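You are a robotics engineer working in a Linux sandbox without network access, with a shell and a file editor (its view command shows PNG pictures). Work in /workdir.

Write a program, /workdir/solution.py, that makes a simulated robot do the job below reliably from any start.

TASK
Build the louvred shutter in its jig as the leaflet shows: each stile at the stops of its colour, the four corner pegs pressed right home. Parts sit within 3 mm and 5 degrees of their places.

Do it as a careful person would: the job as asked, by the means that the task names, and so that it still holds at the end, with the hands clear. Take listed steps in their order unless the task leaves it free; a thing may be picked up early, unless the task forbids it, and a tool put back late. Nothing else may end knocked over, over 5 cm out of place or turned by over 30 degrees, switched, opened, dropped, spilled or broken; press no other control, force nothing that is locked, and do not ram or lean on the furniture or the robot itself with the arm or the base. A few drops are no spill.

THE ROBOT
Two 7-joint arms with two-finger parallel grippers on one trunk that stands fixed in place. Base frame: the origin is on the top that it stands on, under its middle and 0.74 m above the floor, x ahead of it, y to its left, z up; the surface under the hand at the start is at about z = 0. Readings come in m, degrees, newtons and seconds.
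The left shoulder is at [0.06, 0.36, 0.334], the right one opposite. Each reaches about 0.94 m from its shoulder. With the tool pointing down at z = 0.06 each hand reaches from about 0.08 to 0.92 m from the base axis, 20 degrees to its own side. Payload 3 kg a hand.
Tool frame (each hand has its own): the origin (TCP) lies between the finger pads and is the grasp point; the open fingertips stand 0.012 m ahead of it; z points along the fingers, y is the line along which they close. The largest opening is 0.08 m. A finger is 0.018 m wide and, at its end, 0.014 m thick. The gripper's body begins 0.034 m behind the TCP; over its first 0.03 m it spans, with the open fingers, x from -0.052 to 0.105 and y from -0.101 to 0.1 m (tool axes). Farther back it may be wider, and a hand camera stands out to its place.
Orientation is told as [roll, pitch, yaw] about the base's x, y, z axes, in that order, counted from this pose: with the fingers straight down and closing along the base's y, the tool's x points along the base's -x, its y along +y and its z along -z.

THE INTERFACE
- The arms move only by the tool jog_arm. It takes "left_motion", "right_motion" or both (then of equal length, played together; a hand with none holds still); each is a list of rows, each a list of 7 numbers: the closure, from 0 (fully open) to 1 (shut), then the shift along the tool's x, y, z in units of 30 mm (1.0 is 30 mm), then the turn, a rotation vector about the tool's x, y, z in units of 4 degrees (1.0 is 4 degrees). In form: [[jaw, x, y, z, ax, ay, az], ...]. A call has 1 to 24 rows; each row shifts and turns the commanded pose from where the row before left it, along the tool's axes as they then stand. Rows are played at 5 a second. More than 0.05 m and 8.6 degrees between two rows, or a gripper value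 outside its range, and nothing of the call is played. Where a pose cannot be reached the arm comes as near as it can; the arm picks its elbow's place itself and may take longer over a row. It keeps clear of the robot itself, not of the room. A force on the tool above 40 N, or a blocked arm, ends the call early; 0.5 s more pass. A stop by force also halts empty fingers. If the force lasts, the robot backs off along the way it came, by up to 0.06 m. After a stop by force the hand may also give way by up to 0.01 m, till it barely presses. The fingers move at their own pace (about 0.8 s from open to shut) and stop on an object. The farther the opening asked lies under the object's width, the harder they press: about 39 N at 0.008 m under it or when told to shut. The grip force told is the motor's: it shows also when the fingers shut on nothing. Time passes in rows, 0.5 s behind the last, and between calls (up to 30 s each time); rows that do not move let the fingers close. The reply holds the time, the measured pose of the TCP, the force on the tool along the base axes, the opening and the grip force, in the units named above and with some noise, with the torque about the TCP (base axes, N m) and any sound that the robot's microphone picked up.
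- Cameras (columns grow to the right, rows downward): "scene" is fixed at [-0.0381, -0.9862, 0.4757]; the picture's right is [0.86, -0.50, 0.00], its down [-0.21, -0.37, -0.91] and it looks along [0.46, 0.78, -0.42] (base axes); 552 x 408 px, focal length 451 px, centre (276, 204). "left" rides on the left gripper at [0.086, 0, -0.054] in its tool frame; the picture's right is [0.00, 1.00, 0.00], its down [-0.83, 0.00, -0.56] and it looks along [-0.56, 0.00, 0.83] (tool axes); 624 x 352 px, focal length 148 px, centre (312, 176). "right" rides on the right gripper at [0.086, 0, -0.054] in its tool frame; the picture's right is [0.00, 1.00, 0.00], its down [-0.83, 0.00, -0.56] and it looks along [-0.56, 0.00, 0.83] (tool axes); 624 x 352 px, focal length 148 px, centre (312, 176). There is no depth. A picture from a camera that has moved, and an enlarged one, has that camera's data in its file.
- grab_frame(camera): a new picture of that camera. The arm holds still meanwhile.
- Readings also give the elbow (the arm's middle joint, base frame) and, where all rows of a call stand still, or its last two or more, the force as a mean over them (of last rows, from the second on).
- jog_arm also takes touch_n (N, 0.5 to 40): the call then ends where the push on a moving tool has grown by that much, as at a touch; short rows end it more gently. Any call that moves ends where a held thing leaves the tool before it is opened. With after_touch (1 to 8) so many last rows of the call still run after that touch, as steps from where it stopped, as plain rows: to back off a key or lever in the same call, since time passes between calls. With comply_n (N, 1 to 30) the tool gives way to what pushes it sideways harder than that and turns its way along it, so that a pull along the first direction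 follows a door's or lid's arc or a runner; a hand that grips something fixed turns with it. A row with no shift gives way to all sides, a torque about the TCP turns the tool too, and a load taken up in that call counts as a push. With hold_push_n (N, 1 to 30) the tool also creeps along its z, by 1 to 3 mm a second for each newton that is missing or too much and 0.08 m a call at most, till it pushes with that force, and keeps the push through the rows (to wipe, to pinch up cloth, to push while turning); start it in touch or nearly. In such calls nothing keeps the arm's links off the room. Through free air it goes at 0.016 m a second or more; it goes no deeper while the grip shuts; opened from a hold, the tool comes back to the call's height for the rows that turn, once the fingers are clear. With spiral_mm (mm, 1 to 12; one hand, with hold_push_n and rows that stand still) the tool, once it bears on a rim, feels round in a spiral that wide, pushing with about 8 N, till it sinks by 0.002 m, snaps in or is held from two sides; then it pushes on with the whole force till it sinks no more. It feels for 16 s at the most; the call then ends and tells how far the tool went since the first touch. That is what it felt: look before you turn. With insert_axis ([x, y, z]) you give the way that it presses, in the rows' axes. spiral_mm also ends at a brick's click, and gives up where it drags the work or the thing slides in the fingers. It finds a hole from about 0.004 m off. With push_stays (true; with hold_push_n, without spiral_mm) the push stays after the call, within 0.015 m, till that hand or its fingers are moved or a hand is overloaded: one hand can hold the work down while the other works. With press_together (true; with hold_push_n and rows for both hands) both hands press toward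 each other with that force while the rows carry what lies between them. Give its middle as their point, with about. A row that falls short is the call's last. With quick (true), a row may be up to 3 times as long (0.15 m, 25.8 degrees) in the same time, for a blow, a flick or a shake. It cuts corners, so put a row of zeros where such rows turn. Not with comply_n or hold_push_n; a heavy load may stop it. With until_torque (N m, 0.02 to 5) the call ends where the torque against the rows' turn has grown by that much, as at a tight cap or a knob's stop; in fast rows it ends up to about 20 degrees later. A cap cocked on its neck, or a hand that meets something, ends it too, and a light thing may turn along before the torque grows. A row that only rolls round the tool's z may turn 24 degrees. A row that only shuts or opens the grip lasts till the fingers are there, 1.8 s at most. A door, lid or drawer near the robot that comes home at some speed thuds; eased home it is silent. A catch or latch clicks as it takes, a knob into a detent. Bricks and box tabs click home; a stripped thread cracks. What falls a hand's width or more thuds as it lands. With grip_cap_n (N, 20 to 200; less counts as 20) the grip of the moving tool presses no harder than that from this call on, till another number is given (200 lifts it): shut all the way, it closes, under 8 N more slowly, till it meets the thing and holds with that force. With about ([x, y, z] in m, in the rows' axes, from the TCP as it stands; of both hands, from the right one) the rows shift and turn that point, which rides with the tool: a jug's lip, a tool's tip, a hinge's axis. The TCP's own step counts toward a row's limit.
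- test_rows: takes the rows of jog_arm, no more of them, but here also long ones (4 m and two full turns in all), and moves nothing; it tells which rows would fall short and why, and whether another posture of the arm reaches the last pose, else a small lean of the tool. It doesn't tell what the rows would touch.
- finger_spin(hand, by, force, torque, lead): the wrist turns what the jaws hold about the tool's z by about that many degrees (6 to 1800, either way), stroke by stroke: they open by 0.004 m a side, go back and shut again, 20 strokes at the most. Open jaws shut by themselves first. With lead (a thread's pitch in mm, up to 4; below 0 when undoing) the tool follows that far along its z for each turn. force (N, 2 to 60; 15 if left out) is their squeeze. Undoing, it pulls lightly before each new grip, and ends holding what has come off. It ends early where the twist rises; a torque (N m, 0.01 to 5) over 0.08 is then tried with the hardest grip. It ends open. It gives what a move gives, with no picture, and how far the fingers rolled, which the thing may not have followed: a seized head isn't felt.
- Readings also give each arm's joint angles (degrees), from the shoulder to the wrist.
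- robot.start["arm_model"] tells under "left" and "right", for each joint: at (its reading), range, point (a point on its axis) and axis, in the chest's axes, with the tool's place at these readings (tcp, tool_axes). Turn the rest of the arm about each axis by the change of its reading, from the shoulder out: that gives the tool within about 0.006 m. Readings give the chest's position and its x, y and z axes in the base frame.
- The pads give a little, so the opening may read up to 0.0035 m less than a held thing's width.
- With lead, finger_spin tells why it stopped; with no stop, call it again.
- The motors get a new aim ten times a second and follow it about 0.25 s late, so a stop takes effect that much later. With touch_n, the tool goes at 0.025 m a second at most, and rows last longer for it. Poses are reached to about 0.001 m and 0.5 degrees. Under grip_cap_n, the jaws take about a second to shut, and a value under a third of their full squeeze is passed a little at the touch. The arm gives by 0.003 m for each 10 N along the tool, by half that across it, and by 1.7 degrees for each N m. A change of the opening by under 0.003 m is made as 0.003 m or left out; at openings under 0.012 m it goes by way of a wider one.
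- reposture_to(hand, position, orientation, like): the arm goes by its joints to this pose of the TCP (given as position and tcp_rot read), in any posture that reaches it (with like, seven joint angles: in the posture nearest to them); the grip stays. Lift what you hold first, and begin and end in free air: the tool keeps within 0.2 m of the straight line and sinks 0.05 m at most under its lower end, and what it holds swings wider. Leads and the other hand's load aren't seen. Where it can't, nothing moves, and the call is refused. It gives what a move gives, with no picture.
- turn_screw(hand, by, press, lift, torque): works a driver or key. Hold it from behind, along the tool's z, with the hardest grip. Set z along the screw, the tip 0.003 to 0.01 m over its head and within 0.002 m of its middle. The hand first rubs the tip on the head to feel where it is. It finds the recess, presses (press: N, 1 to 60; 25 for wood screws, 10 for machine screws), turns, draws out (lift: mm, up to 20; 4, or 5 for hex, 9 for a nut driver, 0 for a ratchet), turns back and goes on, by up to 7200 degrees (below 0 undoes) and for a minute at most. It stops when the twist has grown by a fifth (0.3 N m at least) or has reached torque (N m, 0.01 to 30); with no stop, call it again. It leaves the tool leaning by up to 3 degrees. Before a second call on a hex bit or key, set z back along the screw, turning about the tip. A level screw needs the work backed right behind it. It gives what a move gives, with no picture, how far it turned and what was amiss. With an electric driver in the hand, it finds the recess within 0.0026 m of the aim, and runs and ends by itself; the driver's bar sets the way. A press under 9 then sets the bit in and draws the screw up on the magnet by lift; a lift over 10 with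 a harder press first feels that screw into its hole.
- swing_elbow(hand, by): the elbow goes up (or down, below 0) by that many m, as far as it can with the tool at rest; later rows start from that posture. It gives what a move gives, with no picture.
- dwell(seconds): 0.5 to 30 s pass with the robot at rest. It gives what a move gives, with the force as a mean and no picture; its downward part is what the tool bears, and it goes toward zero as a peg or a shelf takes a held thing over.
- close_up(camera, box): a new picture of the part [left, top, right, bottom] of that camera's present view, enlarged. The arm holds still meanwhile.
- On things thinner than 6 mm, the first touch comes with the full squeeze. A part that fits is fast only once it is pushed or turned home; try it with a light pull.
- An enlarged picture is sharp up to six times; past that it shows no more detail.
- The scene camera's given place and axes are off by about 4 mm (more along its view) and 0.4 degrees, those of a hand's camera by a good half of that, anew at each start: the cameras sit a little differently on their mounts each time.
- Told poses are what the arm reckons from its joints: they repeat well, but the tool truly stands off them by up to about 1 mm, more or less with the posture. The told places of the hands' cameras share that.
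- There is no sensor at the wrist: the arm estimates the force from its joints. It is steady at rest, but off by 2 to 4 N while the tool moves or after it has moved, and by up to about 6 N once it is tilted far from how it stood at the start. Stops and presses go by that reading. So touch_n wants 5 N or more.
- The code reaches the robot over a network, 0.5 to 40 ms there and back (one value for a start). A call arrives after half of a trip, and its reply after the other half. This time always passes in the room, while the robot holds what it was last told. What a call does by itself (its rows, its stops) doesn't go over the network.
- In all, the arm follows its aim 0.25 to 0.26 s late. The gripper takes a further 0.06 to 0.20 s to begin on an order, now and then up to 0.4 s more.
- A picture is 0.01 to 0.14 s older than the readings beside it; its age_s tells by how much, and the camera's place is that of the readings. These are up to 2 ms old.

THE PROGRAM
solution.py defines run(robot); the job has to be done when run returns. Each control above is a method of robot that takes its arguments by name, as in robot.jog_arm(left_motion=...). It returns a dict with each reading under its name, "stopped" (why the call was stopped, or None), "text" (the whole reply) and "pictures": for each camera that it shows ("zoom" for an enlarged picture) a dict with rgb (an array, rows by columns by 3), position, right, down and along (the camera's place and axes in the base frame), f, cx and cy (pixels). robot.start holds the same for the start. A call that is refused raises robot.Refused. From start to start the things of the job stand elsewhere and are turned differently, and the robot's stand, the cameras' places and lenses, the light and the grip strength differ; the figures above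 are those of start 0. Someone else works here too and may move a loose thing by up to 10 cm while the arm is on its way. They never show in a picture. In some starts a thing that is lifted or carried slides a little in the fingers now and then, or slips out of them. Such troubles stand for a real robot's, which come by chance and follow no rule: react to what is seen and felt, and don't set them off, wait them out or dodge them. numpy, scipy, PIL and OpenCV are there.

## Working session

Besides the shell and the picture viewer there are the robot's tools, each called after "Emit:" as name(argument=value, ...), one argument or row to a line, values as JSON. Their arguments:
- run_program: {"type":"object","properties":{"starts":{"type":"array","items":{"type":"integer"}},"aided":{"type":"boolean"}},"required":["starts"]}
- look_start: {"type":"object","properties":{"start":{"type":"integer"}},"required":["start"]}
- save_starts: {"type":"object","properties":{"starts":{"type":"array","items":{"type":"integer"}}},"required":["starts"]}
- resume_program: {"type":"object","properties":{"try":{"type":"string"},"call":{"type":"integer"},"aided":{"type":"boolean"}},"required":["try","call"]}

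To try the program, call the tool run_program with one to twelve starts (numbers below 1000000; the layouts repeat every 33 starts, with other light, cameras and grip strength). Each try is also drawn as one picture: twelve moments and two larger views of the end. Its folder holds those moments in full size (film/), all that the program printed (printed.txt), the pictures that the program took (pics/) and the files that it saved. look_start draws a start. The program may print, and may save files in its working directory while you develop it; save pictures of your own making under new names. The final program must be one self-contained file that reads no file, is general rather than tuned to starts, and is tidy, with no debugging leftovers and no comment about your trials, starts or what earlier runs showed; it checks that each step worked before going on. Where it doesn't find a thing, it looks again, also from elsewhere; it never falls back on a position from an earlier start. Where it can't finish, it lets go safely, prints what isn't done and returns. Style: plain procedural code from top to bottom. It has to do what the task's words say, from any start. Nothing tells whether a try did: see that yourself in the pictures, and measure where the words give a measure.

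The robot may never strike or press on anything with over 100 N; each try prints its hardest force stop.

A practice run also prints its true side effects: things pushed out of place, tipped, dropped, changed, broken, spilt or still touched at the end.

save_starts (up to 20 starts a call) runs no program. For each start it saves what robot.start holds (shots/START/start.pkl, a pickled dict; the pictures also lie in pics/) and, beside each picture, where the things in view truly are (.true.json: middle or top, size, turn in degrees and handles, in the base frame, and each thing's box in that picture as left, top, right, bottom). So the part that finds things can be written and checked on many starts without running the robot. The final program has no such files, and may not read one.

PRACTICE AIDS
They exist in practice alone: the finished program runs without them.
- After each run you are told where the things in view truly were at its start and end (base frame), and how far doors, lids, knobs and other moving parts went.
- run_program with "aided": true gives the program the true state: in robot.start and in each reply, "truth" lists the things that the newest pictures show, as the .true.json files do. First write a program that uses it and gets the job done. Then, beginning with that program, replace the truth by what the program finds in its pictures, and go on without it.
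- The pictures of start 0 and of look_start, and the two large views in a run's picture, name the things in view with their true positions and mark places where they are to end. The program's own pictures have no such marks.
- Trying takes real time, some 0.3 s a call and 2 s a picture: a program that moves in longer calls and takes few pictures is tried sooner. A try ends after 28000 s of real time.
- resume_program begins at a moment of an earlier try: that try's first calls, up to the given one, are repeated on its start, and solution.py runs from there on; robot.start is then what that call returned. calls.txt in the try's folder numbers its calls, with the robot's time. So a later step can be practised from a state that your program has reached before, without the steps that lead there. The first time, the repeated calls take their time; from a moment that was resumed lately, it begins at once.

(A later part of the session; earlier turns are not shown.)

View /workdir/runs/014_start14/film.png

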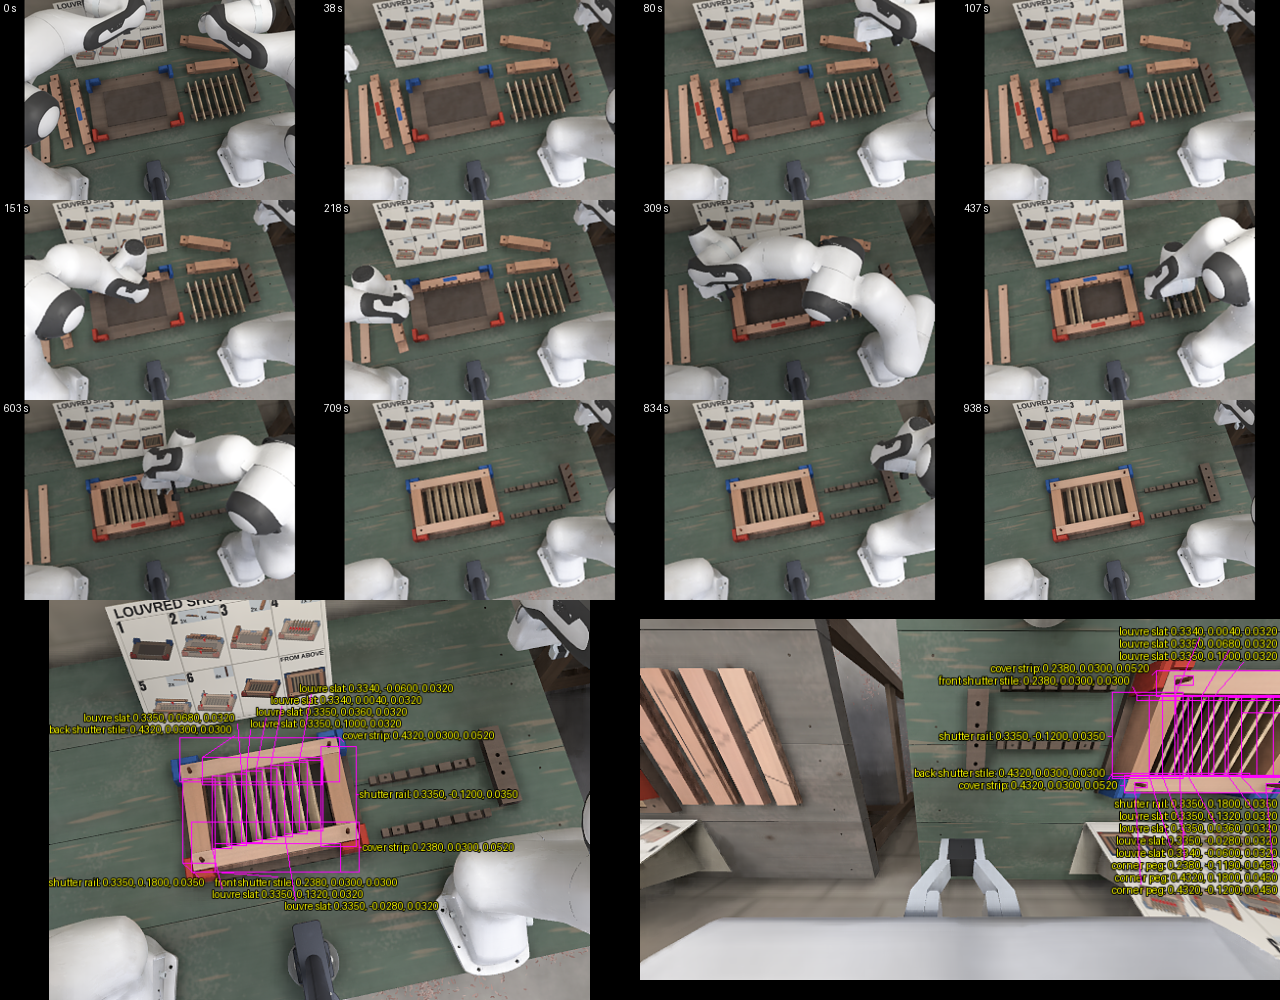

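```bash
cd /workdir && wc -l src/*.py && cat src/00_head.py src/10_geometry.py src/20_models.py
```

```text
   25 src/00_head.py
  135 src/10_geometry.py
  130 src/20_models.py
  217 src/30_vision.py
  100 src/40_motion.py
  158 src/50_planning.py
  124 src/60_finding.py
  236 src/70_job.py
 1125 total
import itertools

import cv2
import numpy as np
from scipy.spatial.transform import Rotation

DOWN = np.diag([-1.0, 1.0, -1.0, 1.0])
WIDE = 0.08
EDGE_STEP = 5.0
EDGE_NOISE = 1.5
PLATE, STOPS, HOLDERS = 0.012, 0.059, 0.025
BENCH_DEPTH = 0.79
GROOVE_SLANT = 35.0
GROOVE_LENGTH = 0.0328
GROOVE_MOUTHS = 0.0041 + 0.032 * np.arange(-3, 4)
SLAT_TILT = 21.0
ON_TOP = (0.02, 0.02, 0.001, 0.1, 0.1, 5)
STATIONS = [("left", 0.32, 0.4), ("left", 0.46, 0.42), ("right", 0.3, -0.38), ("right", 0.55, -0.38), ("right", 0.42, -0.1),
            ("left", 0.3, 0.55), ("right", 0.36, -0.53), ("right", 0.64, -0.45), ("left", 0.6, 0.48), ("left", 0.36, 0.25),
            ("right", 0.3, -0.25), ("left", 0.22, 0.05)]
SIDE = {"left": 1, "right": -1}
NOW, AIM, JAWS, LENS, MOUNT, GAIN, SHOULDER, JIG = {}, {}, {}, {}, {}, {}, {}, {}
PARTS, FIXED = [], []


# ---------------------------------------------------------------- poses and solids

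def shift(x=0.0, y=0.0, z=0.0):
    pose = np.eye(4)
    pose[:3, 3] = x, y, z
    return pose


def turn(axis, degrees):
    pose = np.eye(4)
    pose[:3, :3] = Rotation.from_euler(axis, degrees, degrees=True).as_matrix()
    return pose


def twist(x):
    """The pose for a shift (m) and a rotation vector (rad)."""
    pose = shift(*x[:3])
    pose[:3, :3] = cv2.Rodrigues(np.array(x[3:6], float))[0]
    return pose


def inverse(pose):
    back = np.eye(4)
    back[:3, :3] = pose[:3, :3].T
    back[:3, 3] = -pose[:3, :3].T @ pose[:3, 3]
    return back


def apply(pose, points):
    return np.asarray(points, float) @ pose[:3, :3].T + pose[:3, 3]


def difference(first, second):
    """Shift and rotation vector, in base axes, that lead from the first pose to the second."""
    spin = Rotation.from_matrix(second[:3, :3] @ first[:3, :3].T).as_rotvec()
    return np.r_[second[:3, 3] - first[:3, 3], spin]


def nudged(pose, change):
    """The pose shifted, and turned about its own origin, in base axes."""
    moved = twist(change)
    moved[:3, 3] += pose[:3, 3]
    moved[:3, :3] = moved[:3, :3] @ pose[:3, :3]
    return moved


def apart(first, second):
    """Distance (m) and angle (degrees) between two poses."""
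    change = difference(first, second)
    return np.linalg.norm(change[:3]), np.degrees(np.linalg.norm(change[3:]))


def heading(pose):
    return np.degrees(np.arctan2(pose[1, 0], pose[0, 0]))


def block(low, high, chamfer=0.0):
    """A box as half spaces (normal, offset); its top edges may be chamfered."""
    planes = [np.r_[axis, high[i]] for i, axis in enumerate(np.eye(3))]
    planes += [np.r_[-axis, -low[i]] for i, axis in enumerate(np.eye(3))]
    if chamfer:
        planes += [(planes[i] + planes[2] - [0, 0, 0, chamfer]) / np.sqrt(2) for i in (0, 1, 3, 4)]
    return np.array(planes)


def placed(solids, pose):
    moved = []
    for planes in solids:
        normals = planes[:, :3] @ pose[:3, :3].T
        moved.append(np.c_[normals, planes[:, 3] + normals @ pose[:3, 3]])
    return moved


def hidden(points, eye, solids):
    """Which of the points have a solid between them and the eye."""
    blocked = np.zeros(len(points), bool)
    rays = eye - points
    for planes in solids:
        height = points @ planes[:, :3].T - planes[:, 3] + 0.0001
        rate = rays @ planes[:, :3].T + 1e-12
        crossing = -height / rate
        enter = np.where(rate < 0, crossing, 0.0).max(1).clip(0)
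        leave = np.where(rate > 0, crossing, 1.0).min(1).clip(None, 1)
        blocked |= enter < leave
    return blocked


def clearance(points, solids):
    """Lower bound of the distance from the points to the solids; negative inside."""
    return min([(points @ p[:, :3].T - p[:, 3]).max(1).min() for p in solids], default=1.0)


def chain(points, closed=False):
    points = list(points) + (list(points[:1]) if closed else [])
    return list(zip(points[:-1], points[1:]))


def corners(low, high, z, inset=0.0):
    x0, y0, x1, y1 = low[0] + inset, low[1] + inset, high[0] - inset, high[1] - inset
    return [(x0, y0, z), (x1, y0, z), (x1, y1, z), (x0, y1, z)]


def block_edges(low, high, chamfer=0.0):
    foot, brow = corners(low, high, low[2]), corners(low, high, high[2] - chamfer)
    edges = chain(foot, True) + chain(brow, True) + list(zip(foot, brow))
    if chamfer:
        edges += chain(corners(low, high, high[2], chamfer), True)
    return edges


def profile_edges(profile, half_width):
    """Edges of an (x, z) outline drawn out along y."""
    near, far = ([(x, side * half_width, z) for x, z in profile] for side in (-1, 1))
    return chain(near, True) + chain(far, True) + list(zip(near, far))


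def ring(x, y, z, radius):
    angles = np.arange(20) * np.pi / 10
    radius /= np.cos(np.pi / 20)
    return chain([(x + radius * np.cos(a), y + radius * np.sin(a), z) for a in angles], True)


def shape(edges, solids, spacing=0.003):
    """A model: points along its edges, their directions, and its solids."""
    points, directions, numbers = [], [], []
    for number, (start, end) in enumerate(np.array(edges, float)):
        length = np.linalg.norm(end - start)
        count = max(1, int(round(length / spacing)))
        points += [start + (end - start) * (i + 0.5) / count for i in range(count)]
        directions += [(end - start) / length] * count
        numbers += [number] * count
    return dict(points=np.array(points), directions=np.array(directions), numbers=np.array(numbers),
                hull=np.vstack([np.reshape(edges, (-1, 3))[::2], points[::4]]), solids=solids)


# ---------------------------------------------------------------- the kit
# Every part has its origin under its middle, x along its length and z up.
# A probe is (colour, weight, z, x0, x1, y0, y1): a patch that should show that colour, or should not.

def outline_probes(colour, z, half_length, half_width):
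    sides = [(colour, -0.2, z, -half_length, half_length, y - 0.003, y + 0.003)
             for y in (-half_width - 0.005, half_width + 0.005)]
    ends = [(colour, weight, z, side * x - 0.006, side * x + 0.006, -half_width, half_width)
            for side in (-1, 1) for x, weight in ((half_length + 0.007, -0.12), (half_length - 0.007, 0.12))]
    return [(colour, 1.0, z, -half_length, half_length, -half_width, half_width)] + sides + ends


def stile_model(colour, side):
    """The grooves are cut into the face toward side * y."""
    profile = [(0.17, 0), (0.17, 0.01), (0.1295, 0.01), (0.1295, 0.035)]
    edges = profile_edges(profile + [(-x, z) for x, z in profile[::-1]], 0.018)
    edges += ring(0.15, 0, 0.01, 0.00425) + ring(-0.15, 0, 0.01, 0.00425)
    slope = -np.array([np.sin(np.radians(GROOVE_SLANT)), 0, np.cos(np.radians(GROOVE_SLANT))])
    for x in GROOVE_MOUTHS:
        mouth = np.array([(x - 0.0043, side * 0.018, 0.035), (x - 0.0043, side * 0.009, 0.035),
                          (x + 0.0043, side * 0.009, 0.035), (x + 0.0043, side * 0.018, 0.035)])
        edges += chain([mouth[0] + 0.028 * slope, *mouth, mouth[3] + 0.033 * slope])
    edges += [((-0.025, side * y, 0.035), (0.025, side * y, 0.035)) for y in (-0.014, 0.004)]
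    edges += [((x, -side * 0.01, 0.035), (x, 0, 0.035)) for x in (-0.03, 0.03)]
    solids = [block((-0.17, -0.018, 0), (0.17, 0.018, 0.01)), block((-0.1295, -0.018, 0), (0.1295, 0.018, 0.035))]
    probes = [(colour, 1.0, 0.035, -0.029, 0.029, -side * 0.005 - 0.008, -side * 0.005 + 0.008),
              ("wood", 0.3, 0.035, -0.03, 0.03, side * 0.01 - 0.005, side * 0.01 + 0.005)]
    probes += [("wood", 0.5, 0.035, x - 0.047, x + 0.047, -0.017, 0.017) for x in (-0.08, 0.08)]
    return dict(shape(edges, solids), probes=probes, size=(0.34, 0.036, 0.035), period=360, turns=[np.eye(4)])


def rail_model():
    profile = [(0.0785, 0), (0.0785, 0.01), (0.115, 0.01), (0.115, 0.035), (0.0785, 0.035), (0.0785, 0.045)]
    edges = profile_edges(profile + [(-x, z) for x, z in profile[::-1]], 0.02)
    edges += ring(0.097, 0, 0.035, 0.00455) + ring(-0.097, 0, 0.035, 0.00455)
    solids = [block((-0.115, -0.02, 0.01), (0.115, 0.02, 0.035)), block((-0.0785, -0.02, 0), (0.0785, 0.02, 0.045))]
    return dict(shape(edges, solids), probes=outline_probes("wood", 0.04, 0.115, 0.02),
                size=(0.23, 0.04, 0.045), period=180, turns=[np.eye(4), turn("z", 180)])


def strip_model():
    low, high = (-0.17, -0.018, 0), (0.17, 0.018, 0.01)
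    edges = block_edges(low, high) + ring(0.15, 0, 0.01, 0.00455) + ring(-0.15, 0, 0.01, 0.00455)
    return dict(shape(edges, [block(low, high)]), probes=outline_probes("wood", 0.01, 0.17, 0.018),
                size=(0.34, 0.036, 0.01), period=180, turns=[np.eye(4), turn("z", 180)])


def slat_edges(half_length):
    lines = [(y, z) for y in (-0.00304, 0.00304) for z in (0.001, 0.029)] + [(-0.002, 0.03), (0.002, 0.03)]
    return [((-half_length, y, z), (half_length, y, z)) for y, z in lines]


def slat_model():
    edges = slat_edges(0.085)
    for x in (-0.087, 0.087):
        edges += chain([(x, y, 0.0285) for y in np.linspace(-0.002, 0.002, 13)])
        edges += [((x, y, 0.002), (x, y, 0.028)) for y in (-0.003, 0.003)]
    return dict(shape(edges, [block((-0.087, -0.003, 0), (0.087, 0.003, 0.03), 0.0015)], 0.002),
                probes=outline_probes("pale", 0.03, 0.087, 0.003),
                size=(0.174, 0.006, 0.03), period=180, turns=[np.eye(4), turn("z", 180)])


def peg_model(eye=(0.1, 0, 0.1)):
    """Its edges are the outline that is seen from the eye, a place in the peg's frame."""
    bearing, half = np.arctan2(eye[1], eye[0]), np.arccos(0.004 / max(np.hypot(*eye[:2]), 0.005))
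    toward = np.array([np.cos(bearing), np.sin(bearing), 0])
    edges = [edge for z, radius in ((0.06, 0.0039), (0, 0.002)) for edge in ring(0, 0, z, radius)
             if np.mean(edge, 0) @ toward * np.sign(eye[2] - z) < 0.2 * radius]
    edges += [[(0.004 * np.cos(a), 0.004 * np.sin(a), z) for z in (0.007, 0.059)] for a in (bearing - half, bearing + half)]
    sides = np.array([(1, 0, 0, 0.0037), (0.949, 0, -0.316, 0.0018), (0, 0, 1, 0.06), (0, 0, -1, 0)])
    solid = np.vstack([placed([sides], turn("z", a))[0] for a in range(0, 360, 30)])
    probes = [("peg", 1.0, z, -0.002, 0.002, -0.002, 0.002) for z in (0.028, 0.038, 0.048, 0.059)]
    return dict(shape(edges, [solid], 0.0015), probes=probes, size=(0.008, 0.008, 0.06), period=1,
                turns=[turn("z", a) for a in range(0, 360, 30)], outline=peg_model,
                hull=np.vstack([corners((-0.003, -0.003), (0.003, 0.003), z) for z in np.linspace(0, 0.06, 7)]))


def jig_model():
    """Its x leads from the red stops to the blue ones."""
    low, high = (-0.1346, -0.1896, 0), (0.1346, 0.1896, PLATE)
    edges = chain(corners(low, high, PLATE), True) + chain(corners((-0.0772, -0.1258), (0.0772, 0.1258), 0.017), True)
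    solids, probes = [block(low, high), block((-0.0785, -0.127, 0), (0.0785, 0.127, 0.017), 0.0013)], []
    for mirror in ((1, 1, 1), (1, -1, 1), (-1, 1, 1), (-1, -1, 1)):
        for wall in ((0.085, 0.1705, PLATE), (0.133, 0.1881, STOPS)), ((0.1155, 0.13, PLATE), (0.133, 0.1705, STOPS)):
            low, high = np.sort(np.multiply(wall, mirror), axis=0)
            edges += block_edges(low, high - (0, 0, 0.0042)) + chain(corners(low, high, STOPS, 0.003), True)
            solids.append(block(low, high, 0.0042))
            probes.append(("blue" if mirror[0] > 0 else "red", 1.0, STOPS, low[0], high[0], low[1], high[1]))
    return dict(shape(edges, solids, 0.004), probes=probes, period=360)


def leaflet_model():
    """Its origin is the middle of the board's foot; the board leans back along x."""
    lean = turn("y", 30)
    edges = chain(apply(lean, [(0, -0.21, 0), (0, 0.21, 0), (0, 0.21, 0.304), (0, -0.21, 0.304)]), True)
    face = placed([np.array([[-1.0, 0, 0, 0]])], lean)[0]
    solids = [np.vstack([block((0, -0.21, 0), (0.195, 0.21, 0.266)), face])]
    probes = [("white", 2.0, 0.0, 0.002, 0.014, -0.2, 0.2), ("white", -2.0, 0.0, -0.014, -0.002, -0.2, 0.2)]
    for x, _, z in apply(lean, [(0, 0, up) for up in (0.02, 0.08, 0.14)]):
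        probes += [("white", weight, z, x - 0.004, x + 0.004, side * y - 0.008, side * y + 0.008)
                   for side in (-1, 1) for y, weight in ((0.2, 0.5), (0.22, -0.5))]
        probes.append(("white", 1.0, z, x - 0.01, x + 0.01, -0.2, 0.2))
    return dict(shape(edges, solids, 0.006), probes=probes, period=360)


MODELS = {"blue stile": stile_model("blue", -1), "red stile": stile_model("red", 1), "rail": rail_model(),
          "cover strip": strip_model(), "slat": slat_model(), "louvre": shape(slat_edges(0.076), slat_model()["solids"]), "peg": peg_model(),
          "jig": jig_model(), "leaflet": leaflet_model()}

GRIPS = {"blue stile": (0.031, 0.0145 + 0.032 * np.arange(-3, 3)),
         "red stile": (0.031, 0.0145 + 0.032 * np.arange(-3, 3)),
         "rail": (0.04, 0.015 * np.arange(-4, 5)),
         "cover strip": (0.0135, 0.02 * np.arange(-4, 5)),
         "slat": (0.032, (-0.015, 0.0, 0.015)),
         "peg": (0.061, (0.0,))}

FEEDS = {"blue stile": (0.051, -0.001, 0.0015), "red stile": (0.051, -0.001, 0.0015), "rail": (0.041, -0.001, 0.0015),
         "cover strip": (0.016, -0.001, 0.0015), "slat": (0.014, 0.0, 0.002), "peg": (0.046, 0.003, 0.009)}

HOSTS = {"slat": ("blue stile", "red stile"), "peg": ("cover strip",)}

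SEATS = ([("blue stile", shift(0.097, 0, PLATE) @ turn("z", -90)),
          ("red stile", shift(-0.097, 0, PLATE) @ turn("z", -90))]
         + [("rail", shift(0, y, PLATE)) for y in (0.15, -0.15)]
         + [("slat", shift(0, -x, PLATE + 0.035) @ turn("x", GROOVE_SLANT) @ shift(z=-GROOVE_LENGTH))
            for x in GROOVE_MOUTHS]
         + [("cover strip", shift(x, 0, PLATE + 0.035) @ turn("z", -90)) for x in (0.097, -0.097)]
         + [("peg", shift(x, y, PLATE + 0.003)) for y in (0.15, -0.15) for x in (0.097, -0.097)])
```

```bash
cd /workdir && cat src/30_vision.py src/40_motion.py
```

```text
# ---------------------------------------------------------------- fitting models to pictures

def camera(view):
    return view["told"] @ MOUNT[view["hand"]]


def pixels(view, points):
    """Array coordinates of points that are given in the camera's frame."""
    return points[..., :2] / np.maximum(points[..., 2:], 1e-4) * view["f"] + view["centre"]


def project(view, points):
    return pixels(view, apply(inverse(camera(view)), points))


def unproject(view, spots, z):
    """Where the rays through these pixels meet the level z."""
    eye = camera(view)
    flat = (np.atleast_2d(spots) - view["centre"]) / view["f"]
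    rays = np.c_[flat, np.ones(len(flat))] @ eye[:3, :3].T
    return eye[:3, 3] + rays * ((z - eye[2, 3]) / np.minimum(rays[:, 2:], -1e-3))


def sample(image, spots):
    spots = spots.astype(np.float32)
    return cv2.remap(image, spots[..., 0], spots[..., 1], cv2.INTER_LINEAR, borderMode=cv2.BORDER_REPLICATE)


def gripper_solids(opening, margin):
    solids = [block((-0.034, -0.105, -0.12), (0.034, 0.105, -0.036 + margin))]
    for pose in (np.eye(4), turn("z", 180)):
        inner, wide = opening / 2 - 0.0005, 0.0095 + margin
        solids += placed([block((-wide, inner, -0.011), (wide, opening / 2 + 0.015 + margin, 0.0115 + margin)),
                          block((-wide - 0.002, inner + 0.006, -0.05),
                                (wide + 0.002, opening / 2 + 0.028 + margin, -0.008))], pose)
    return solids


def in_sight(view, points, solids, border=4):
    """Which of these points of the base frame the picture shows."""
    eye = camera(view)
    local = apply(inverse(eye), points)
    spots = pixels(view, local)
    size = np.array(view["image"].shape[1::-1])
    shown = (local[:, 2] > 0.02) & (spots > border).all(1) & (spots < size - 1 - border).all(1)
    own = placed(gripper_solids(view["opening"], 0.002), view["tool"])
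    shown[shown] = ~hidden(points[shown], eye[:3, 3], list(solids) + own)
    return shown


def match_edges(view, model, pose, solids, reach):
    """For each visible edge point of the model, the colour steps near it in the picture (reach in m)."""
    if "outline" in model:
        model = model["outline"](apply(inverse(pose), camera(view)[:3, 3]))
    shown = np.flatnonzero(in_sight(view, apply(pose, model["points"]), placed(model["solids"], pose) + solids))
    if len(shown) < 3:
        return None
    relative = inverse(camera(view)) @ pose
    local = apply(relative, model["points"][shown])
    spots = pixels(view, local)
    scale = view["f"] / local[:, 2]
    along = pixels(view, local + 1e-4 * model["directions"][shown] @ relative[:3, :3].T) - spots
    length = np.linalg.norm(along, axis=1)
    along /= length[:, None] + 1e-12
    across = along[:, ::-1] * [1, -1]

    offsets = spots[None] - spots[:, None]
    crowded = ((np.abs((offsets * across[:, None]).sum(2)) < 3.0)
               & (np.abs((offsets * along[:, None]).sum(2)) < 18 * length[:, None])
               & (np.abs(along @ along.T) > 0.97)
               & (model["numbers"][shown][None] != model["numbers"][shown][:, None])).any(1)
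    span = np.clip(reach * scale, 2.5, 45)
    steps = np.arange(-np.ceil(span.max()) - 2, np.ceil(span.max()) + 3)
    line = spots[:, None] + steps[None, :, None] * across[:, None]
    profile = sum(sample(view["image"], line + k * along[:, None]) for k in (-1.2, 0, 1.2)) / 3
    slope = np.linalg.norm(profile[:, 2:] - profile[:, :-2], axis=2)
    before, here, after = slope[:, :-2], slope[:, 1:-1], slope[:, 2:]
    where = steps[2:-2] + 0.5 * (before - after) / np.minimum(before - 2 * here + after, -1e-6)
    strength = np.where((here > before) & (here >= after) & (np.abs(where) < span[:, None]), here, 0)
    best = np.argsort(-strength, axis=1)[:, :3]
    strength, where = np.take_along_axis(strength, best, 1), np.take_along_axis(where, best, 1)
    found = (strength > EDGE_STEP) & (strength > 0.25 * strength[:, :1])
    targets = np.where(found, (spots * across).sum(1)[:, None] + where, 1e4)
    weight = np.clip(strength / 25, 0.2, 1) * np.where(crowded, 0.1, 1.0)[:, None]
    weight *= np.clip(length / (0.6e-4 * scale), 0.1, 1)[:, None]
    return dict(view=view, points=model["points"][shown], across=across, targets=targets, weight=weight,
                scale=scale, crosswise=np.abs(model["directions"][shown, 2 if "outline" in model else 0]) < 0.8)


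def misfit(match, relative):
    """Signed pixel distances from the projected edge points to their candidate steps."""
    spots = pixels(match["view"], apply(relative, match["points"]))
    return (spots * match["across"]).sum(1)[:, None] - match["targets"]


def adjust(matches, relative, x, spread, width):
    """Robust least squares over x; relative(x, view) is the model's pose in that camera's frame."""
    for narrowing in (1.0, 0.7, 0.5, 0.4):
        normal = np.diag(1 / spread ** 2)
        pull = -x / spread ** 2
        for match in matches:
            errors = misfit(match, relative(x, match["view"]))
            soft = np.maximum(narrowing * width * match["scale"], 0.7)[:, None]
            weights = match["weight"] / (1 + (errors / soft) ** 2) ** 2
            choice = weights.argmax(1)[:, None]
            error = np.take_along_axis(errors, choice, 1)[:, 0]
            weight = np.take_along_axis(weights, choice, 1)[:, 0] / EDGE_NOISE ** 2
            slopes = np.array([misfit(match, relative(x + 1e-5 * unit, match["view"]))[:, 0] - errors[:, 0]
                               for unit in np.eye(len(x))]) / 1e-5
            normal += (slopes * weight) @ slopes.T
            pull -= slopes @ (weight * error)
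        x = x + np.linalg.solve(normal, pull)
    return x


def support(matches, pose):
    """The share of the visible edges that lie on a step of colour: lengthwise or crosswise, whichever is less."""
    if not matches:
        return 0.0
    hits = np.concatenate([np.abs(misfit(m, inverse(camera(m["view"])) @ pose)).min(1)
                           < np.maximum(1.2, 0.0003 * m["scale"]) for m in matches])
    crosswise = np.concatenate([m["crosswise"] for m in matches])
    return min([hits[group].mean() for group in (crosswise, ~crosswise) if group.sum() >= 8], default=0.0)


def fit(views, model, guess, spread, reaches, solids=()):
    """The model's pose near the guess, and its support. The spread (m, degrees) is in the model's axes."""
    spread = np.maximum(np.r_[spread[:3], np.radians(spread[3:])], 1e-6)
    x, matches = np.zeros(6), []
    for reach in reaches:
        matches = [match_edges(view, model, guess @ twist(x), list(solids), reach) for view in views]
        matches = [match for match in matches if match]
        x = adjust(matches, lambda x, view: inverse(camera(view)) @ guess @ twist(x), x, spread, reach)
    return guess @ twist(x), support(matches, guess @ twist(x))


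def ramp(values, low, high):
    return np.clip((values - low) / (high - low), 0, 1)


def colour_map(view, colour):
    """Per pixel: +1 where it has the colour, -1 where not, and 0 where the gripper is in the way."""
    if colour not in view:
        red, green, blue = np.moveaxis(view["image"], 2, 0)
        total = red + green + blue + 6
        warm, yellow, light = 100 * (red - green) / total, 100 * (green - blue) / total, total / np.percentile(total, 45)
        share = {"wood": ramp(warm + 3 * ramp(light, 1.15, 1.5), 6.5, 8.5) * ramp(warm, 22, 16) * ramp(light, 0.85, 1.1),
                 "pale": ramp(warm, -0.5, 1.5) * ramp(warm, 8.5, 6.5) * ramp(yellow, 1.5, 3) * ramp(light, 1.25, 1.6),
                 "peg": ramp(warm, 11, 14) * ramp(warm, 31, 26) * ramp(light, 1.4, 1.1),
                 "red": ramp(warm, 22, 28),
                 "blue": ramp(yellow, -8, -14),
                 "white": ramp(np.abs(warm), 5, 3) * ramp(light, 1.15, 1.45)}[colour]
        view[colour] = np.float32((2 * share - 1) * free_sight(view))
    return view[colour]


def free_sight(view):
    if "free" not in view:
        height, width = view["image"].shape[:2]
        spots = np.stack(np.meshgrid(np.arange(1.5, width, 4), np.arange(1.5, height, 4)), -1)
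        rays = np.c_[(spots.reshape(-1, 2) - view["centre"]) / view["f"], np.ones(spots.size // 2)]
        shown = in_sight(view, apply(camera(view), 0.3 * rays), [], 0).reshape(spots.shape[:2])
        view["free"] = cv2.resize(np.float32(shown), (width, height))
    return view["free"]


def scan(views, model, area, yaws, cell=0.002, count=4, level=0.0):
    """The poses at which the model's colours fit best, with their scores; area is (x0, x1, y0, y1)."""
    found = []
    for yaw in yaws:
        frame = turn("z", yaw)
        rim = apply(inverse(frame), corners(area[::2], area[1::2], 0))[:, :2]
        margin = np.abs([probe[3:] for probe in model["probes"]]).max(0).reshape(2, 2).max(1) + 2 * cell
        origin, pad = rim.min(0), np.ceil(margin / cell).astype(int)
        size = np.ceil((rim.max(0) - origin) / cell).astype(int) + 1
        sums, score = {}, np.zeros(size[::-1], np.float32)
        for colour, weight, z, x0, x1, y0, y1 in model["probes"]:
            if (colour, z) not in sums:
                plane = frame @ shift(*(origin - pad * cell), z + level)
                sums[colour, z] = cv2.integral(plan_view(views, colour, plane, cell, size + 2 * pad), sdepth=cv2.CV_32F)
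            low = np.floor(np.array([x0, y0]) / cell + 1).astype(int) + pad
            high = np.maximum(np.floor(np.array([x1, y1]) / cell + 1).astype(int) + pad, low + 1)
            for sign, column, row in ((1, *low), (1, *high), (-1, low[0], high[1]), (-1, high[0], low[1])):
                score += sign * weight / np.prod(high - low) * sums[colour, z][row:, column:][:size[1], :size[0]]
        score /= sum(abs(probe[1]) for probe in model["probes"])
        rows, columns = np.nonzero((score >= cv2.dilate(score, np.ones((9, 9)))) & (score > 0.1))
        for i in np.argsort(-score[rows, columns])[:4 * count]:
            pose = frame @ shift(*(origin + cell * np.array([columns[i], rows[i]])), level)
            if area[0] <= pose[0, 3] <= area[1] and area[2] <= pose[1, 3] <= area[3]:
                found.append((pose, float(score[rows[i], columns[i]])))
    best = []
    for pose, score in sorted(found, key=lambda item: -item[1]):
        if len(best) < count and not any(overlaps(model, pose, other) for other, _ in best):
            best.append((pose, score))
    return best


def plan_view(views, colour, plane, cell, size):
    """The pictures' mean colour map, laid onto a level grid."""
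    total, seen = 0, 0
    for view in views:
        lens = np.array([[view["f"], 0, view["centre"][0]], [0, view["f"], view["centre"][1]], [0, 0, 1]])
        mapping = lens @ (inverse(camera(view)) @ plane)[:3, [0, 1, 3]] * (cell, cell, 1)
        colours, free = (cv2.warpPerspective(layer, mapping, tuple(map(int, size)),
                                             flags=cv2.INTER_LINEAR | cv2.WARP_INVERSE_MAP)
                         for layer in (colour_map(view, colour), free_sight(view)))
        total, seen = total + colours, seen + free
    return total / np.maximum(seen, 1)


def overlaps(model, pose, other):
    """Whether two poses of a model stand for the same thing."""
    length, width, _ = model.get("size", (0.1, 0.1, 0))
    x, y, _ = apply(inverse(other), pose[:3, 3])
    return abs(x) < length / 2 + 0.008 and abs(y) < width / 2 + 0.008


# ---------------------------------------------------------------- moving and looking

def note(reply):
    NOW.update({name: value for name, value in reply.items() if name != "pictures"})
    return reply


def tool_pose(hand):
    return shift(*NOW[hand + "_position"]) @ turn("xyz", NOW[hand + "_tcp_rot"]) @ DOWN


def pointing(place, yaw=0.0, pitch=0.0):
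    return shift(*place) @ turn("z", yaw) @ turn("y", pitch) @ DOWN


def eased(count):
    """Shares of a way that starts and ends gently, with no step over 1 / count."""
    if count <= 1:
        return [1.0]
    steps = np.r_[0.3, 0.7, np.ones(max(0, int(np.ceil(count)) - 2)), 0.7, 0.3]
    return np.cumsum(steps) / steps.sum()


def straight(start, end, step):
    distance, angle = apart(start, end)
    change = difference(start, end)
    return [nudged(start, change * share) for share in eased(max(distance / step, angle / min(7.0, 600 * step)))]


def play(robot, hand, poses, **options):
    """Take the tool through these poses, one to a row. Gives why it was stopped, or None."""
    for first in range(0, len(poses), 24):
        rows = []
        for pose in poses[first:first + 24]:
            step = inverse(AIM[hand]) @ pose
            spin = Rotation.from_matrix(step[:3, :3]).as_rotvec(degrees=True)
            rows.append(np.r_[1 - JAWS[hand] / WIDE, step[:3, 3] / 0.03, spin / 4].tolist())
            AIM[hand] = pose
        reply = note(robot.jog_arm(**{hand + "_motion": rows}, **options))
        distance, angle = apart(AIM[hand], tool_pose(hand))
        if reply["stopped"] or distance > 0.005 + 0.0006 * np.linalg.norm(NOW[hand + "_force"]) or angle > 3:
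            AIM[hand] = tool_pose(hand)
            return reply["stopped"] or "the arm fell short"
    return None


def move(robot, hand, goal, step=0.03, **options):
    return play(robot, hand, straight(AIM[hand], goal, step) + [goal] * 2, **options)


def settle(robot, hand, goal, tries=4):
    """Trim away what the arm falls short of the goal in free air."""
    move(robot, hand, goal, 0.01)
    for _ in range(tries):
        distance, angle = apart(tool_pose(hand), goal)
        if distance < 0.00045 and angle < 0.3 or distance > 0.005:
            break
        AIM[hand] = nudged(goal, 0.8 * difference(goal, tool_pose(hand)))
        move(robot, hand, goal)
    return apart(tool_pose(hand), goal)[0] < 0.002


def set_jaws(robot, hand, opening):
    JAWS[hand] = opening
    play(robot, hand, [AIM[hand]] * 4)
    return NOW[hand + "_opening"]


def picture(robot, hand, points=None, most=6.0):
    """A picture from this hand, enlarged so that it just holds the given points of the base frame."""
    box = [0, 0, 624, 352]
    if points is not None:
        local = apply(inverse(tool_pose(hand) @ LENS[hand]["mount"] @ MOUNT[hand]), np.atleast_2d(points))
        spots = pixels(LENS[hand], local).clip(0, (624, 352))
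        low, high = spots.min(0) - 3, spots.max(0) + 3
        half = np.array([312, 176]) * np.clip(((high - low) / (624, 352)).max(), 1 / most, 1)
        middle = ((low + high) / 2).clip(half, (624, 352) - half)
        box = np.round(np.r_[middle - half, middle + half]).astype(int).tolist()
    shot = note(robot.close_up(camera=hand, box=box))["pictures"]["zoom"]
    return as_view(hand, shot)


def as_view(hand, shot):
    told = shift(*shot["position"])
    told[:3, :3] = Rotation.from_matrix(np.c_[shot["right"], shot["down"], shot["along"]]).as_matrix()
    return dict(hand=hand, told=told, f=shot["f"], centre=np.array([shot["cx"], shot["cy"]]) - 0.5,
                image=cv2.GaussianBlur(np.float32(shot["rgb"] * GAIN.get(hand, 1)), (0, 0), 0.7),
                tool=tool_pose(hand), opening=NOW[hand + "_opening"])


def wake(robot):
    note(robot.start)
    for hand in ("left", "right"):
        view = as_view(hand, robot.grab_frame(camera=hand)["pictures"][hand])
        LENS[hand] = dict(f=view["f"], centre=view["centre"], mount=inverse(view["tool"]) @ view["told"])
        white = np.median(view["image"][315:345, 200:420], axis=(0, 1))
        GAIN[hand] = white.mean() / white
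        AIM[hand], JAWS[hand], MOUNT[hand] = tool_pose(hand), WIDE, np.eye(4)
```

```bash
cd /workdir && cat src/50_planning.py src/60_finding.py
```

```text
# ---------------------------------------------------------------- keeping clear and within reach

def hand_points(opening):
    """Points on the outside of the fingers, the gripper, its camera and the wrist, in the tool's frame."""
    half = opening / 2
    points = [(x, half + y, z) for y in (0.001, 0.0145) for x, z in ((0.006, 0.012), (0.009, 0.009), (0.009, -0.007))]
    points += [(0.011, half + 0.02, -0.018), (0.011, half + 0.026, -0.03)]
    points += [(0.016, y, -0.036) for y in np.linspace(0, 0.092, 9)]
    points += [(0.016, 0.098, -0.04), (0.018, 0.101, -0.047), (0.02, 0.101, -0.07), (0.02, 0.104, -0.12)]
    points = [(a * x, b * y, z) for x, y, z in points for a in (-1, 1) for b in (-1, 1)]
    points += [(x, y, z) for y in (-0.02, 0, 0.02)
               for x, z in ((-0.052, -0.046), (-0.052, -0.085), (0.074, -0.058), (0.09, -0.048), (0.107, -0.068))]
    points += [(radius * np.cos(a), radius * np.sin(a), z) for a in np.arange(8) * np.pi / 4
               for radius, z in ((0.09, -0.13), (0.06, -0.2), (0.06, -0.29))]
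    return np.array(points)


def solids_of(parts):
    return [solid for part in parts for solid in placed(MODELS[part["kind"]]["solids"], part["pose"])]


def surroundings(*without):
    return FIXED + solids_of(part for part in PARTS if not any(part is other for other in without))


def polar(hand, pose):
    """Radius, bearing and height of the tool about the shoulder, its unwrapped yaw, and its lean."""
    x, y, _ = pose[:3, 3] - SHOULDER[hand]
    bearing = np.degrees(np.arctan2(y, x))
    upright = pose @ DOWN
    yaw = np.degrees(np.arctan2(upright[1, 0] - upright[0, 1], upright[0, 0] + upright[1, 1]))
    middle = bearing - 45 * SIDE[hand]
    yaw = middle + (yaw - middle + 180) % 360 - 180
    lean = Rotation.from_matrix((turn("z", -yaw) @ upright)[:3, :3]).as_rotvec()
    return np.r_[np.hypot(x, y), bearing, pose[2, 3], yaw, lean]


def from_polar(hand, place):
    radius, bearing, z, yaw = place[:4]
    x, y = SHOULDER[hand][:2] + radius * np.array([np.cos(np.radians(bearing)), np.sin(np.radians(bearing))])
    return twist([x, y, z, 0, 0, np.radians(yaw)]) @ twist(np.r_[0, 0, 0, place[4:]]) @ DOWN


def reachable(hand, pose):
    """Whether the arm takes this pose with its elbow up, neither folded shut nor stretched out."""
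    inward = SHOULDER[hand] - apply(pose, (0, 0, -0.207))
    toward = inward * (1, 1, 0) - pose[:3, 2] * (pose[:2, 2] @ inward[:2])
    span = np.linalg.norm(inward - 0.088 * toward / np.linalg.norm(toward))
    _, bearing, _, yaw = polar(hand, pose)[:4]
    return 0.224 < span < 0.69 and abs(yaw - bearing + 45 * SIDE[hand]) < 152


def route(hand, start, goal, rise, bulge, window, step):
    """A way round the shoulder: raised, bulged outward, and turning within a window of its length."""
    first, last = polar(hand, start), polar(hand, goal)
    shares = np.linspace(0, 1, 61)
    places = first + shares[:, None] * (last - first)
    places[:, 3:] = first[3:] + ramp(shares, *window)[:, None] * (last - first)[3:]
    places[:, 0] += bulge * np.sin(np.pi * shares)
    if rise is not None:
        places[:, 2] = max(first[2], last[2]) + rise
        places = np.vstack([first, places, last])
    change = np.diff(places, axis=0)
    distance = np.linalg.norm(change[:, :3] * [1, np.radians(places[:, 0].max()), 1], axis=1)
    angle = np.hypot(change[:, 3], np.degrees(np.linalg.norm(change[:, 4:], axis=1)))
    rows = np.r_[0, np.cumsum(np.maximum(distance / step, angle / (190 * step)) + 1e-9)]
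    return [from_polar(hand, [np.interp(share * rows[-1], rows, column) for column in places.T])
            for share in eased(rows[-1])]


def travel(robot, hand, goal, load=None):
    """Take the hand, and the part that it carries, to the goal by a free way. Gives why it failed, or None."""
    points, step = hand_points(max(JAWS[hand], NOW[hand + "_opening"])), 0.04
    if load:
        points, step = np.vstack([points, apply(load["held"], MODELS[load["kind"]]["hull"])]), 0.025
    solids = surroundings(load)
    wanted = min([0.012] + [clearance(apply(pose, points), solids) - 0.001 for pose in (AIM[hand], goal)])
    best, room = None, min(0.002, wanted)
    for rise, bulge, window in itertools.product((None, 0, 0.03, 0.08, 0.16), (0, 0.04, -0.05, 0.08),
                                                 ((0, 1), (0, 0.6), (0.4, 1))):
        poses = route(hand, AIM[hand], goal, rise, bulge, window, step)
        gap = clearance(np.vstack([apply(pose, points) for pose in poses]), solids)
        if gap >= room and all(reachable(hand, pose) for pose in poses[2:-2]):
            best, room = poses, gap
            if gap >= wanted:
                break
    if best is None:
        return "no free way"
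    return play(robot, hand, best + [goal] * 2)


def unwind(robot, hand):
    """Turn the upper arm back, in free air, once it has wound itself up."""
    if abs(NOW[hand + "_joint angles"][2]) > 30 and not travel(robot, hand, pointing((0.4, 0.36 * SIDE[hand], 0.2), 0, 15)):
        angles = np.multiply(NOW[hand + "_joint angles"], (0, 0, 0, 1, 0, 1, 0))
        note(robot.reposture_to(hand=hand, position=NOW[hand + "_position"], orientation=NOW[hand + "_tcp_rot"],
                                like=angles.tolist()))
        AIM[hand] = tool_pose(hand)


def park(robot, hand):
    goal = pointing((0.42, 0.52 * SIDE[hand], 0.32), 0, 15)
    if apart(AIM[hand], goal)[0] > 0.02:
        unwind(robot, hand)
        travel(robot, hand, goal)


def make_room(robot, hand):
    park(robot, "left" if hand == "right" else "right")


def look_from(robot, hand, target, distance, yaw=0.0, pitch=34.0):
    """Point the hand's camera at the target from that far, at about that pitch. Tells whether it got there."""
    make_room(robot, hand)
    for lean in np.arange(pitch, -12, -6):
        pose = pointing((0, 0, 0), yaw, lean)
        pose = shift(*(target - apply(pose @ LENS[hand]["mount"], (0, 0, distance)))) @ pose
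        if clearance(apply(pose, hand_points(WIDE)), surroundings()) > 0.025 and reachable(hand, pose):
            return not travel(robot, hand, pose)
    return False


def choose_grip(part, seat):
    """The hand, the tool's pose in the part's frame and the part's turn in its seat; None if nothing fits."""
    model, (height, offsets) = MODELS[part["kind"]], GRIPS[part["kind"]]
    yaws = range(0, 360, 30) if part["kind"] == "peg" else (0, 180)
    options = []
    for hand, offset, yaw, pitch in itertools.product(SIDE, offsets, yaws, (0, 6, 12, 18, 22, 26, 30, -6, -12, -17)):
        grip = pointing((offset, 0, height + 0.004 * np.sin(np.radians(abs(pitch)))), yaw, pitch)
        taking = part["pose"] @ grip
        if not all(reachable(hand, shift(z=up) @ taking) for up in (0, 0.04, 0.08)):
            continue
        for way in model["turns"]:
            giving = entry(part["kind"], JIG[hand] @ seat) @ way @ grip
            if all(reachable(hand, shift(z=up) @ giving) for up in (0, 0.06)):
                rolls = [abs(place[3] - place[1] + 30 * SIDE[hand]) for place in (polar(hand, taking), polar(hand, giving))]
                cost = (abs(offset) / 0.02 + max(pitch / 15, -pitch / 6) + (rolls[0] + 1.5 * rolls[1]) / 120
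                        + 10 * polar(hand, taking)[0])
                options.append((cost, hand, grip, way, taking, giving))
    solids, best, room = surroundings(part), None, -0.002
    for _, hand, grip, way, taking, giving in sorted(options, key=lambda option: option[0])[:300]:
        gap = min(clearance(np.vstack([apply(shift(z=up) @ pose, hand_points(model["size"][1] + spare))
                                       for up in (0.001, 0.012, 0.024)]), solids)
                  for pose, spare in ((taking, 0.012), (giving, 0.007)))
        if gap > room + 0.0003:
            best, room = (hand, grip, way), gap
            if gap > 0.002:
                break
    return best


def entry(kind, seat):
    """Where a part is let go: a slat steeply in the mouths of its grooves, anything else in its seat."""
    if kind != "slat":
        return seat
    return seat @ shift(z=GROOVE_LENGTH - 0.0055) @ turn("x", SLAT_TILT - GROOVE_SLANT) @ shift(z=-0.003)


# ---------------------------------------------------------------- finding things

def hull_of(part):
    return apply(part["pose"], MODELS[part["kind"]]["hull"])


def find_jig(robot):
    for target in ((0.37, 0.0), (0.45, 0.15), (0.45, -0.15)):
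        if look_from(robot, "left", (*target, 0), 0.42):
            views = [picture(robot, "left")]
            for pose, _ in scan(views, MODELS["jig"], (0.15, 0.6, -0.3, 0.3), range(-45, 46, 2), 0.003, 2):
                pose, backing = fit(views, MODELS["jig"], pose, (0.02, 0.02, 0.005, 0.3, 0.3, 5), (0.01, 0.006, 0.004))
                if backing > 0.6:
                    return pose
    return None


def find_leaflet(robot, jig):
    for aside in (0.0, 0.15, -0.15):
        if look_from(robot, "left", apply(jig, (0.2, aside, 0.05)), 0.36, pitch=10):
            views = [picture(robot, "left")]
            for pose, score in scan(views, MODELS["leaflet"], (0.3, 0.8, -0.4, 0.4), range(-30, 31, 2), 0.003, 1):
                pose, _ = fit(views, MODELS["leaflet"], pose, ON_TOP, (0.008, 0.004, 0.003), surroundings())
                if score > 0.4:
                    return pose
    return None


def calibrate(robot, hand, guess):
    """Fit the camera's place on its mount, and the jig's pose, to pictures of the jig from all round."""
    model, views, x = MODELS["jig"], [], np.zeros(12)
    spread = np.r_[0.01, 0.01, 0.001, 0.001, 0.001, 0.05, [0.003] * 3, [0.005] * 3]

    def relative(x, view):
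        return inverse(view["told"] @ twist(x[6:])) @ guess @ twist(x[:6])

    for distance, yaw, pitch in ((0.33, 0, 38), (0.24, 70, 0), (0.27, 165, 15), (0.24, 90, 38), (0.24, 0, 0)):
        if not look_from(robot, hand, guess[:3, 3], distance, -yaw * SIDE[hand], pitch):
            continue
        views += [picture(robot, hand, apply(guess, corners((-0.135, y), (0.135, 0), STOPS))) for y in (-0.19, 0.19)]
        for reach in (0.008, 0.004, 0.002, 0.001):
            matches = [match_edges(view, model, guess @ twist(x[:6]), [], reach) for view in views]
            matches = [match for match in matches if match]
            x = adjust(matches, relative, x, spread, reach)
            MOUNT[hand], JIG[hand] = twist(x[6:]), guess @ twist(x[:6])
    return len(views) >= 6 and support(matches, JIG[hand]) > 0.55


def missing(kind):
    return sum(name == kind for name, _ in SEATS) - sum(part["kind"] == kind for part in PARTS)


def spot(robot, hand, kinds, area):
    """Note the parts of these kinds that the hand's camera sees and that aren't known yet."""
    wide = picture(robot, hand, corners(area[::2], area[1::2], 0.02))
    for kind in kinds:
        model, thin = MODELS[kind], kind in ("slat", "peg")
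        if not missing(kind):
            continue
        yaws = np.arange(0, model["period"], 1.0 if thin else 2.5)
        level = {"slat": 0.008, "peg": 0.004}.get(kind, 0.0)
        for pose, score in scan([wide], model, area, yaws, 0.0015 if thin else 0.003, 10, level):
            part = dict(kind=kind, pose=pose, seat=None)
            if score < (0.5 if thin else 0.3) or not missing(kind) or taken(part):
                continue
            views = [picture(robot, hand, hull_of(part))]
            reaches = (0.003, 0.002, 0.001) if thin else (0.008, 0.004, 0.002, 0.001)
            part["pose"], backing = fit(views, model, pose, ON_TOP, reaches, screens(part))
            if backing > 0.55 and in_sight(views[0], hull_of(part), []).mean() > 0.8 and not taken(part):
                PARTS.append(part)


def screens(part):
    """What may hide the part: the things round it, and the holder in which a slat or peg stands."""
    holder = [block((-1, -1, 0), (1, 1, HOLDERS))] if part["kind"] in ("slat", "peg") else []
    return surroundings(part) + holder


def taken(part):
    """Whether a known thing already fills the part's place."""
    length, _, height = MODELS[part["kind"]]["size"]
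    core = [(x * length, 0, z) for x in (-0.3, -0.1, 0.1, 0.3) for z in (0.001, height * 0.7)]
    return clearance(apply(part["pose"], core), surroundings()) < 0


def survey(robot, stations):
    for hand, x, y in stations:
        kinds = [kind for kind in GRIPS if missing(kind)]
        if kinds and look_from(robot, hand, (x + 0.04, y, 0), 0.4):
            spot(robot, hand, kinds, (x - 0.2, x + 0.2, y - 0.27, y + 0.27))


def search(robot, part):
    """Forget where the part and its loose neighbours were, and look for them: near by first, then everywhere."""
    x, y, _ = part["pose"][:3, 3]
    PARTS[:] = [other for other in PARTS if other["seat"] is not None or apart(other["pose"], part["pose"])[0] > 0.12]
    hand = "left" if y > 0.1 else "right"
    survey(robot, [(hand, x, y), (hand, x + 0.08, y - 0.1 * SIDE[hand])] + STATIONS)


def find_everything(robot):
    for hand in SIDE:
        SHOULDER[hand] = np.add(NOW["chest position"], robot.start["arm_model"][hand]["point"][0])
        column = block((-0.2, -0.075, 0), (0.075, 0.075, 0.42))
        cut = block((-0.2, -0.2, 0), (0.075, 0.075, 0.42))
        FIXED.extend(placed([np.vstack([column, placed([cut], turn("z", -45))[0]])], shift(*SHOULDER[hand][:2])))
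        move(robot, hand, shift(z=max(0.0, 0.34 - AIM[hand][2, 3])) @ AIM[hand])
    FIXED.append(block((BENCH_DEPTH, -2, 0), (2, 2, 2)))
    jig = find_jig(robot)
    if jig is None:
        return "the jig wasn't found"
    leaflet = find_leaflet(robot, jig)
    if leaflet is not None:
        FIXED.extend(placed(MODELS["leaflet"]["solids"], leaflet))
    for hand in SIDE:
        if not calibrate(robot, hand, jig):
            return "the jig couldn't be measured"
        if hand == "left":
            FIXED.extend(placed(MODELS["jig"]["solids"], JIG[hand]))
        survey(robot, [station for station in STATIONS[:5] if station[0] == hand])
    survey(robot, STATIONS[5:])
    return None
```

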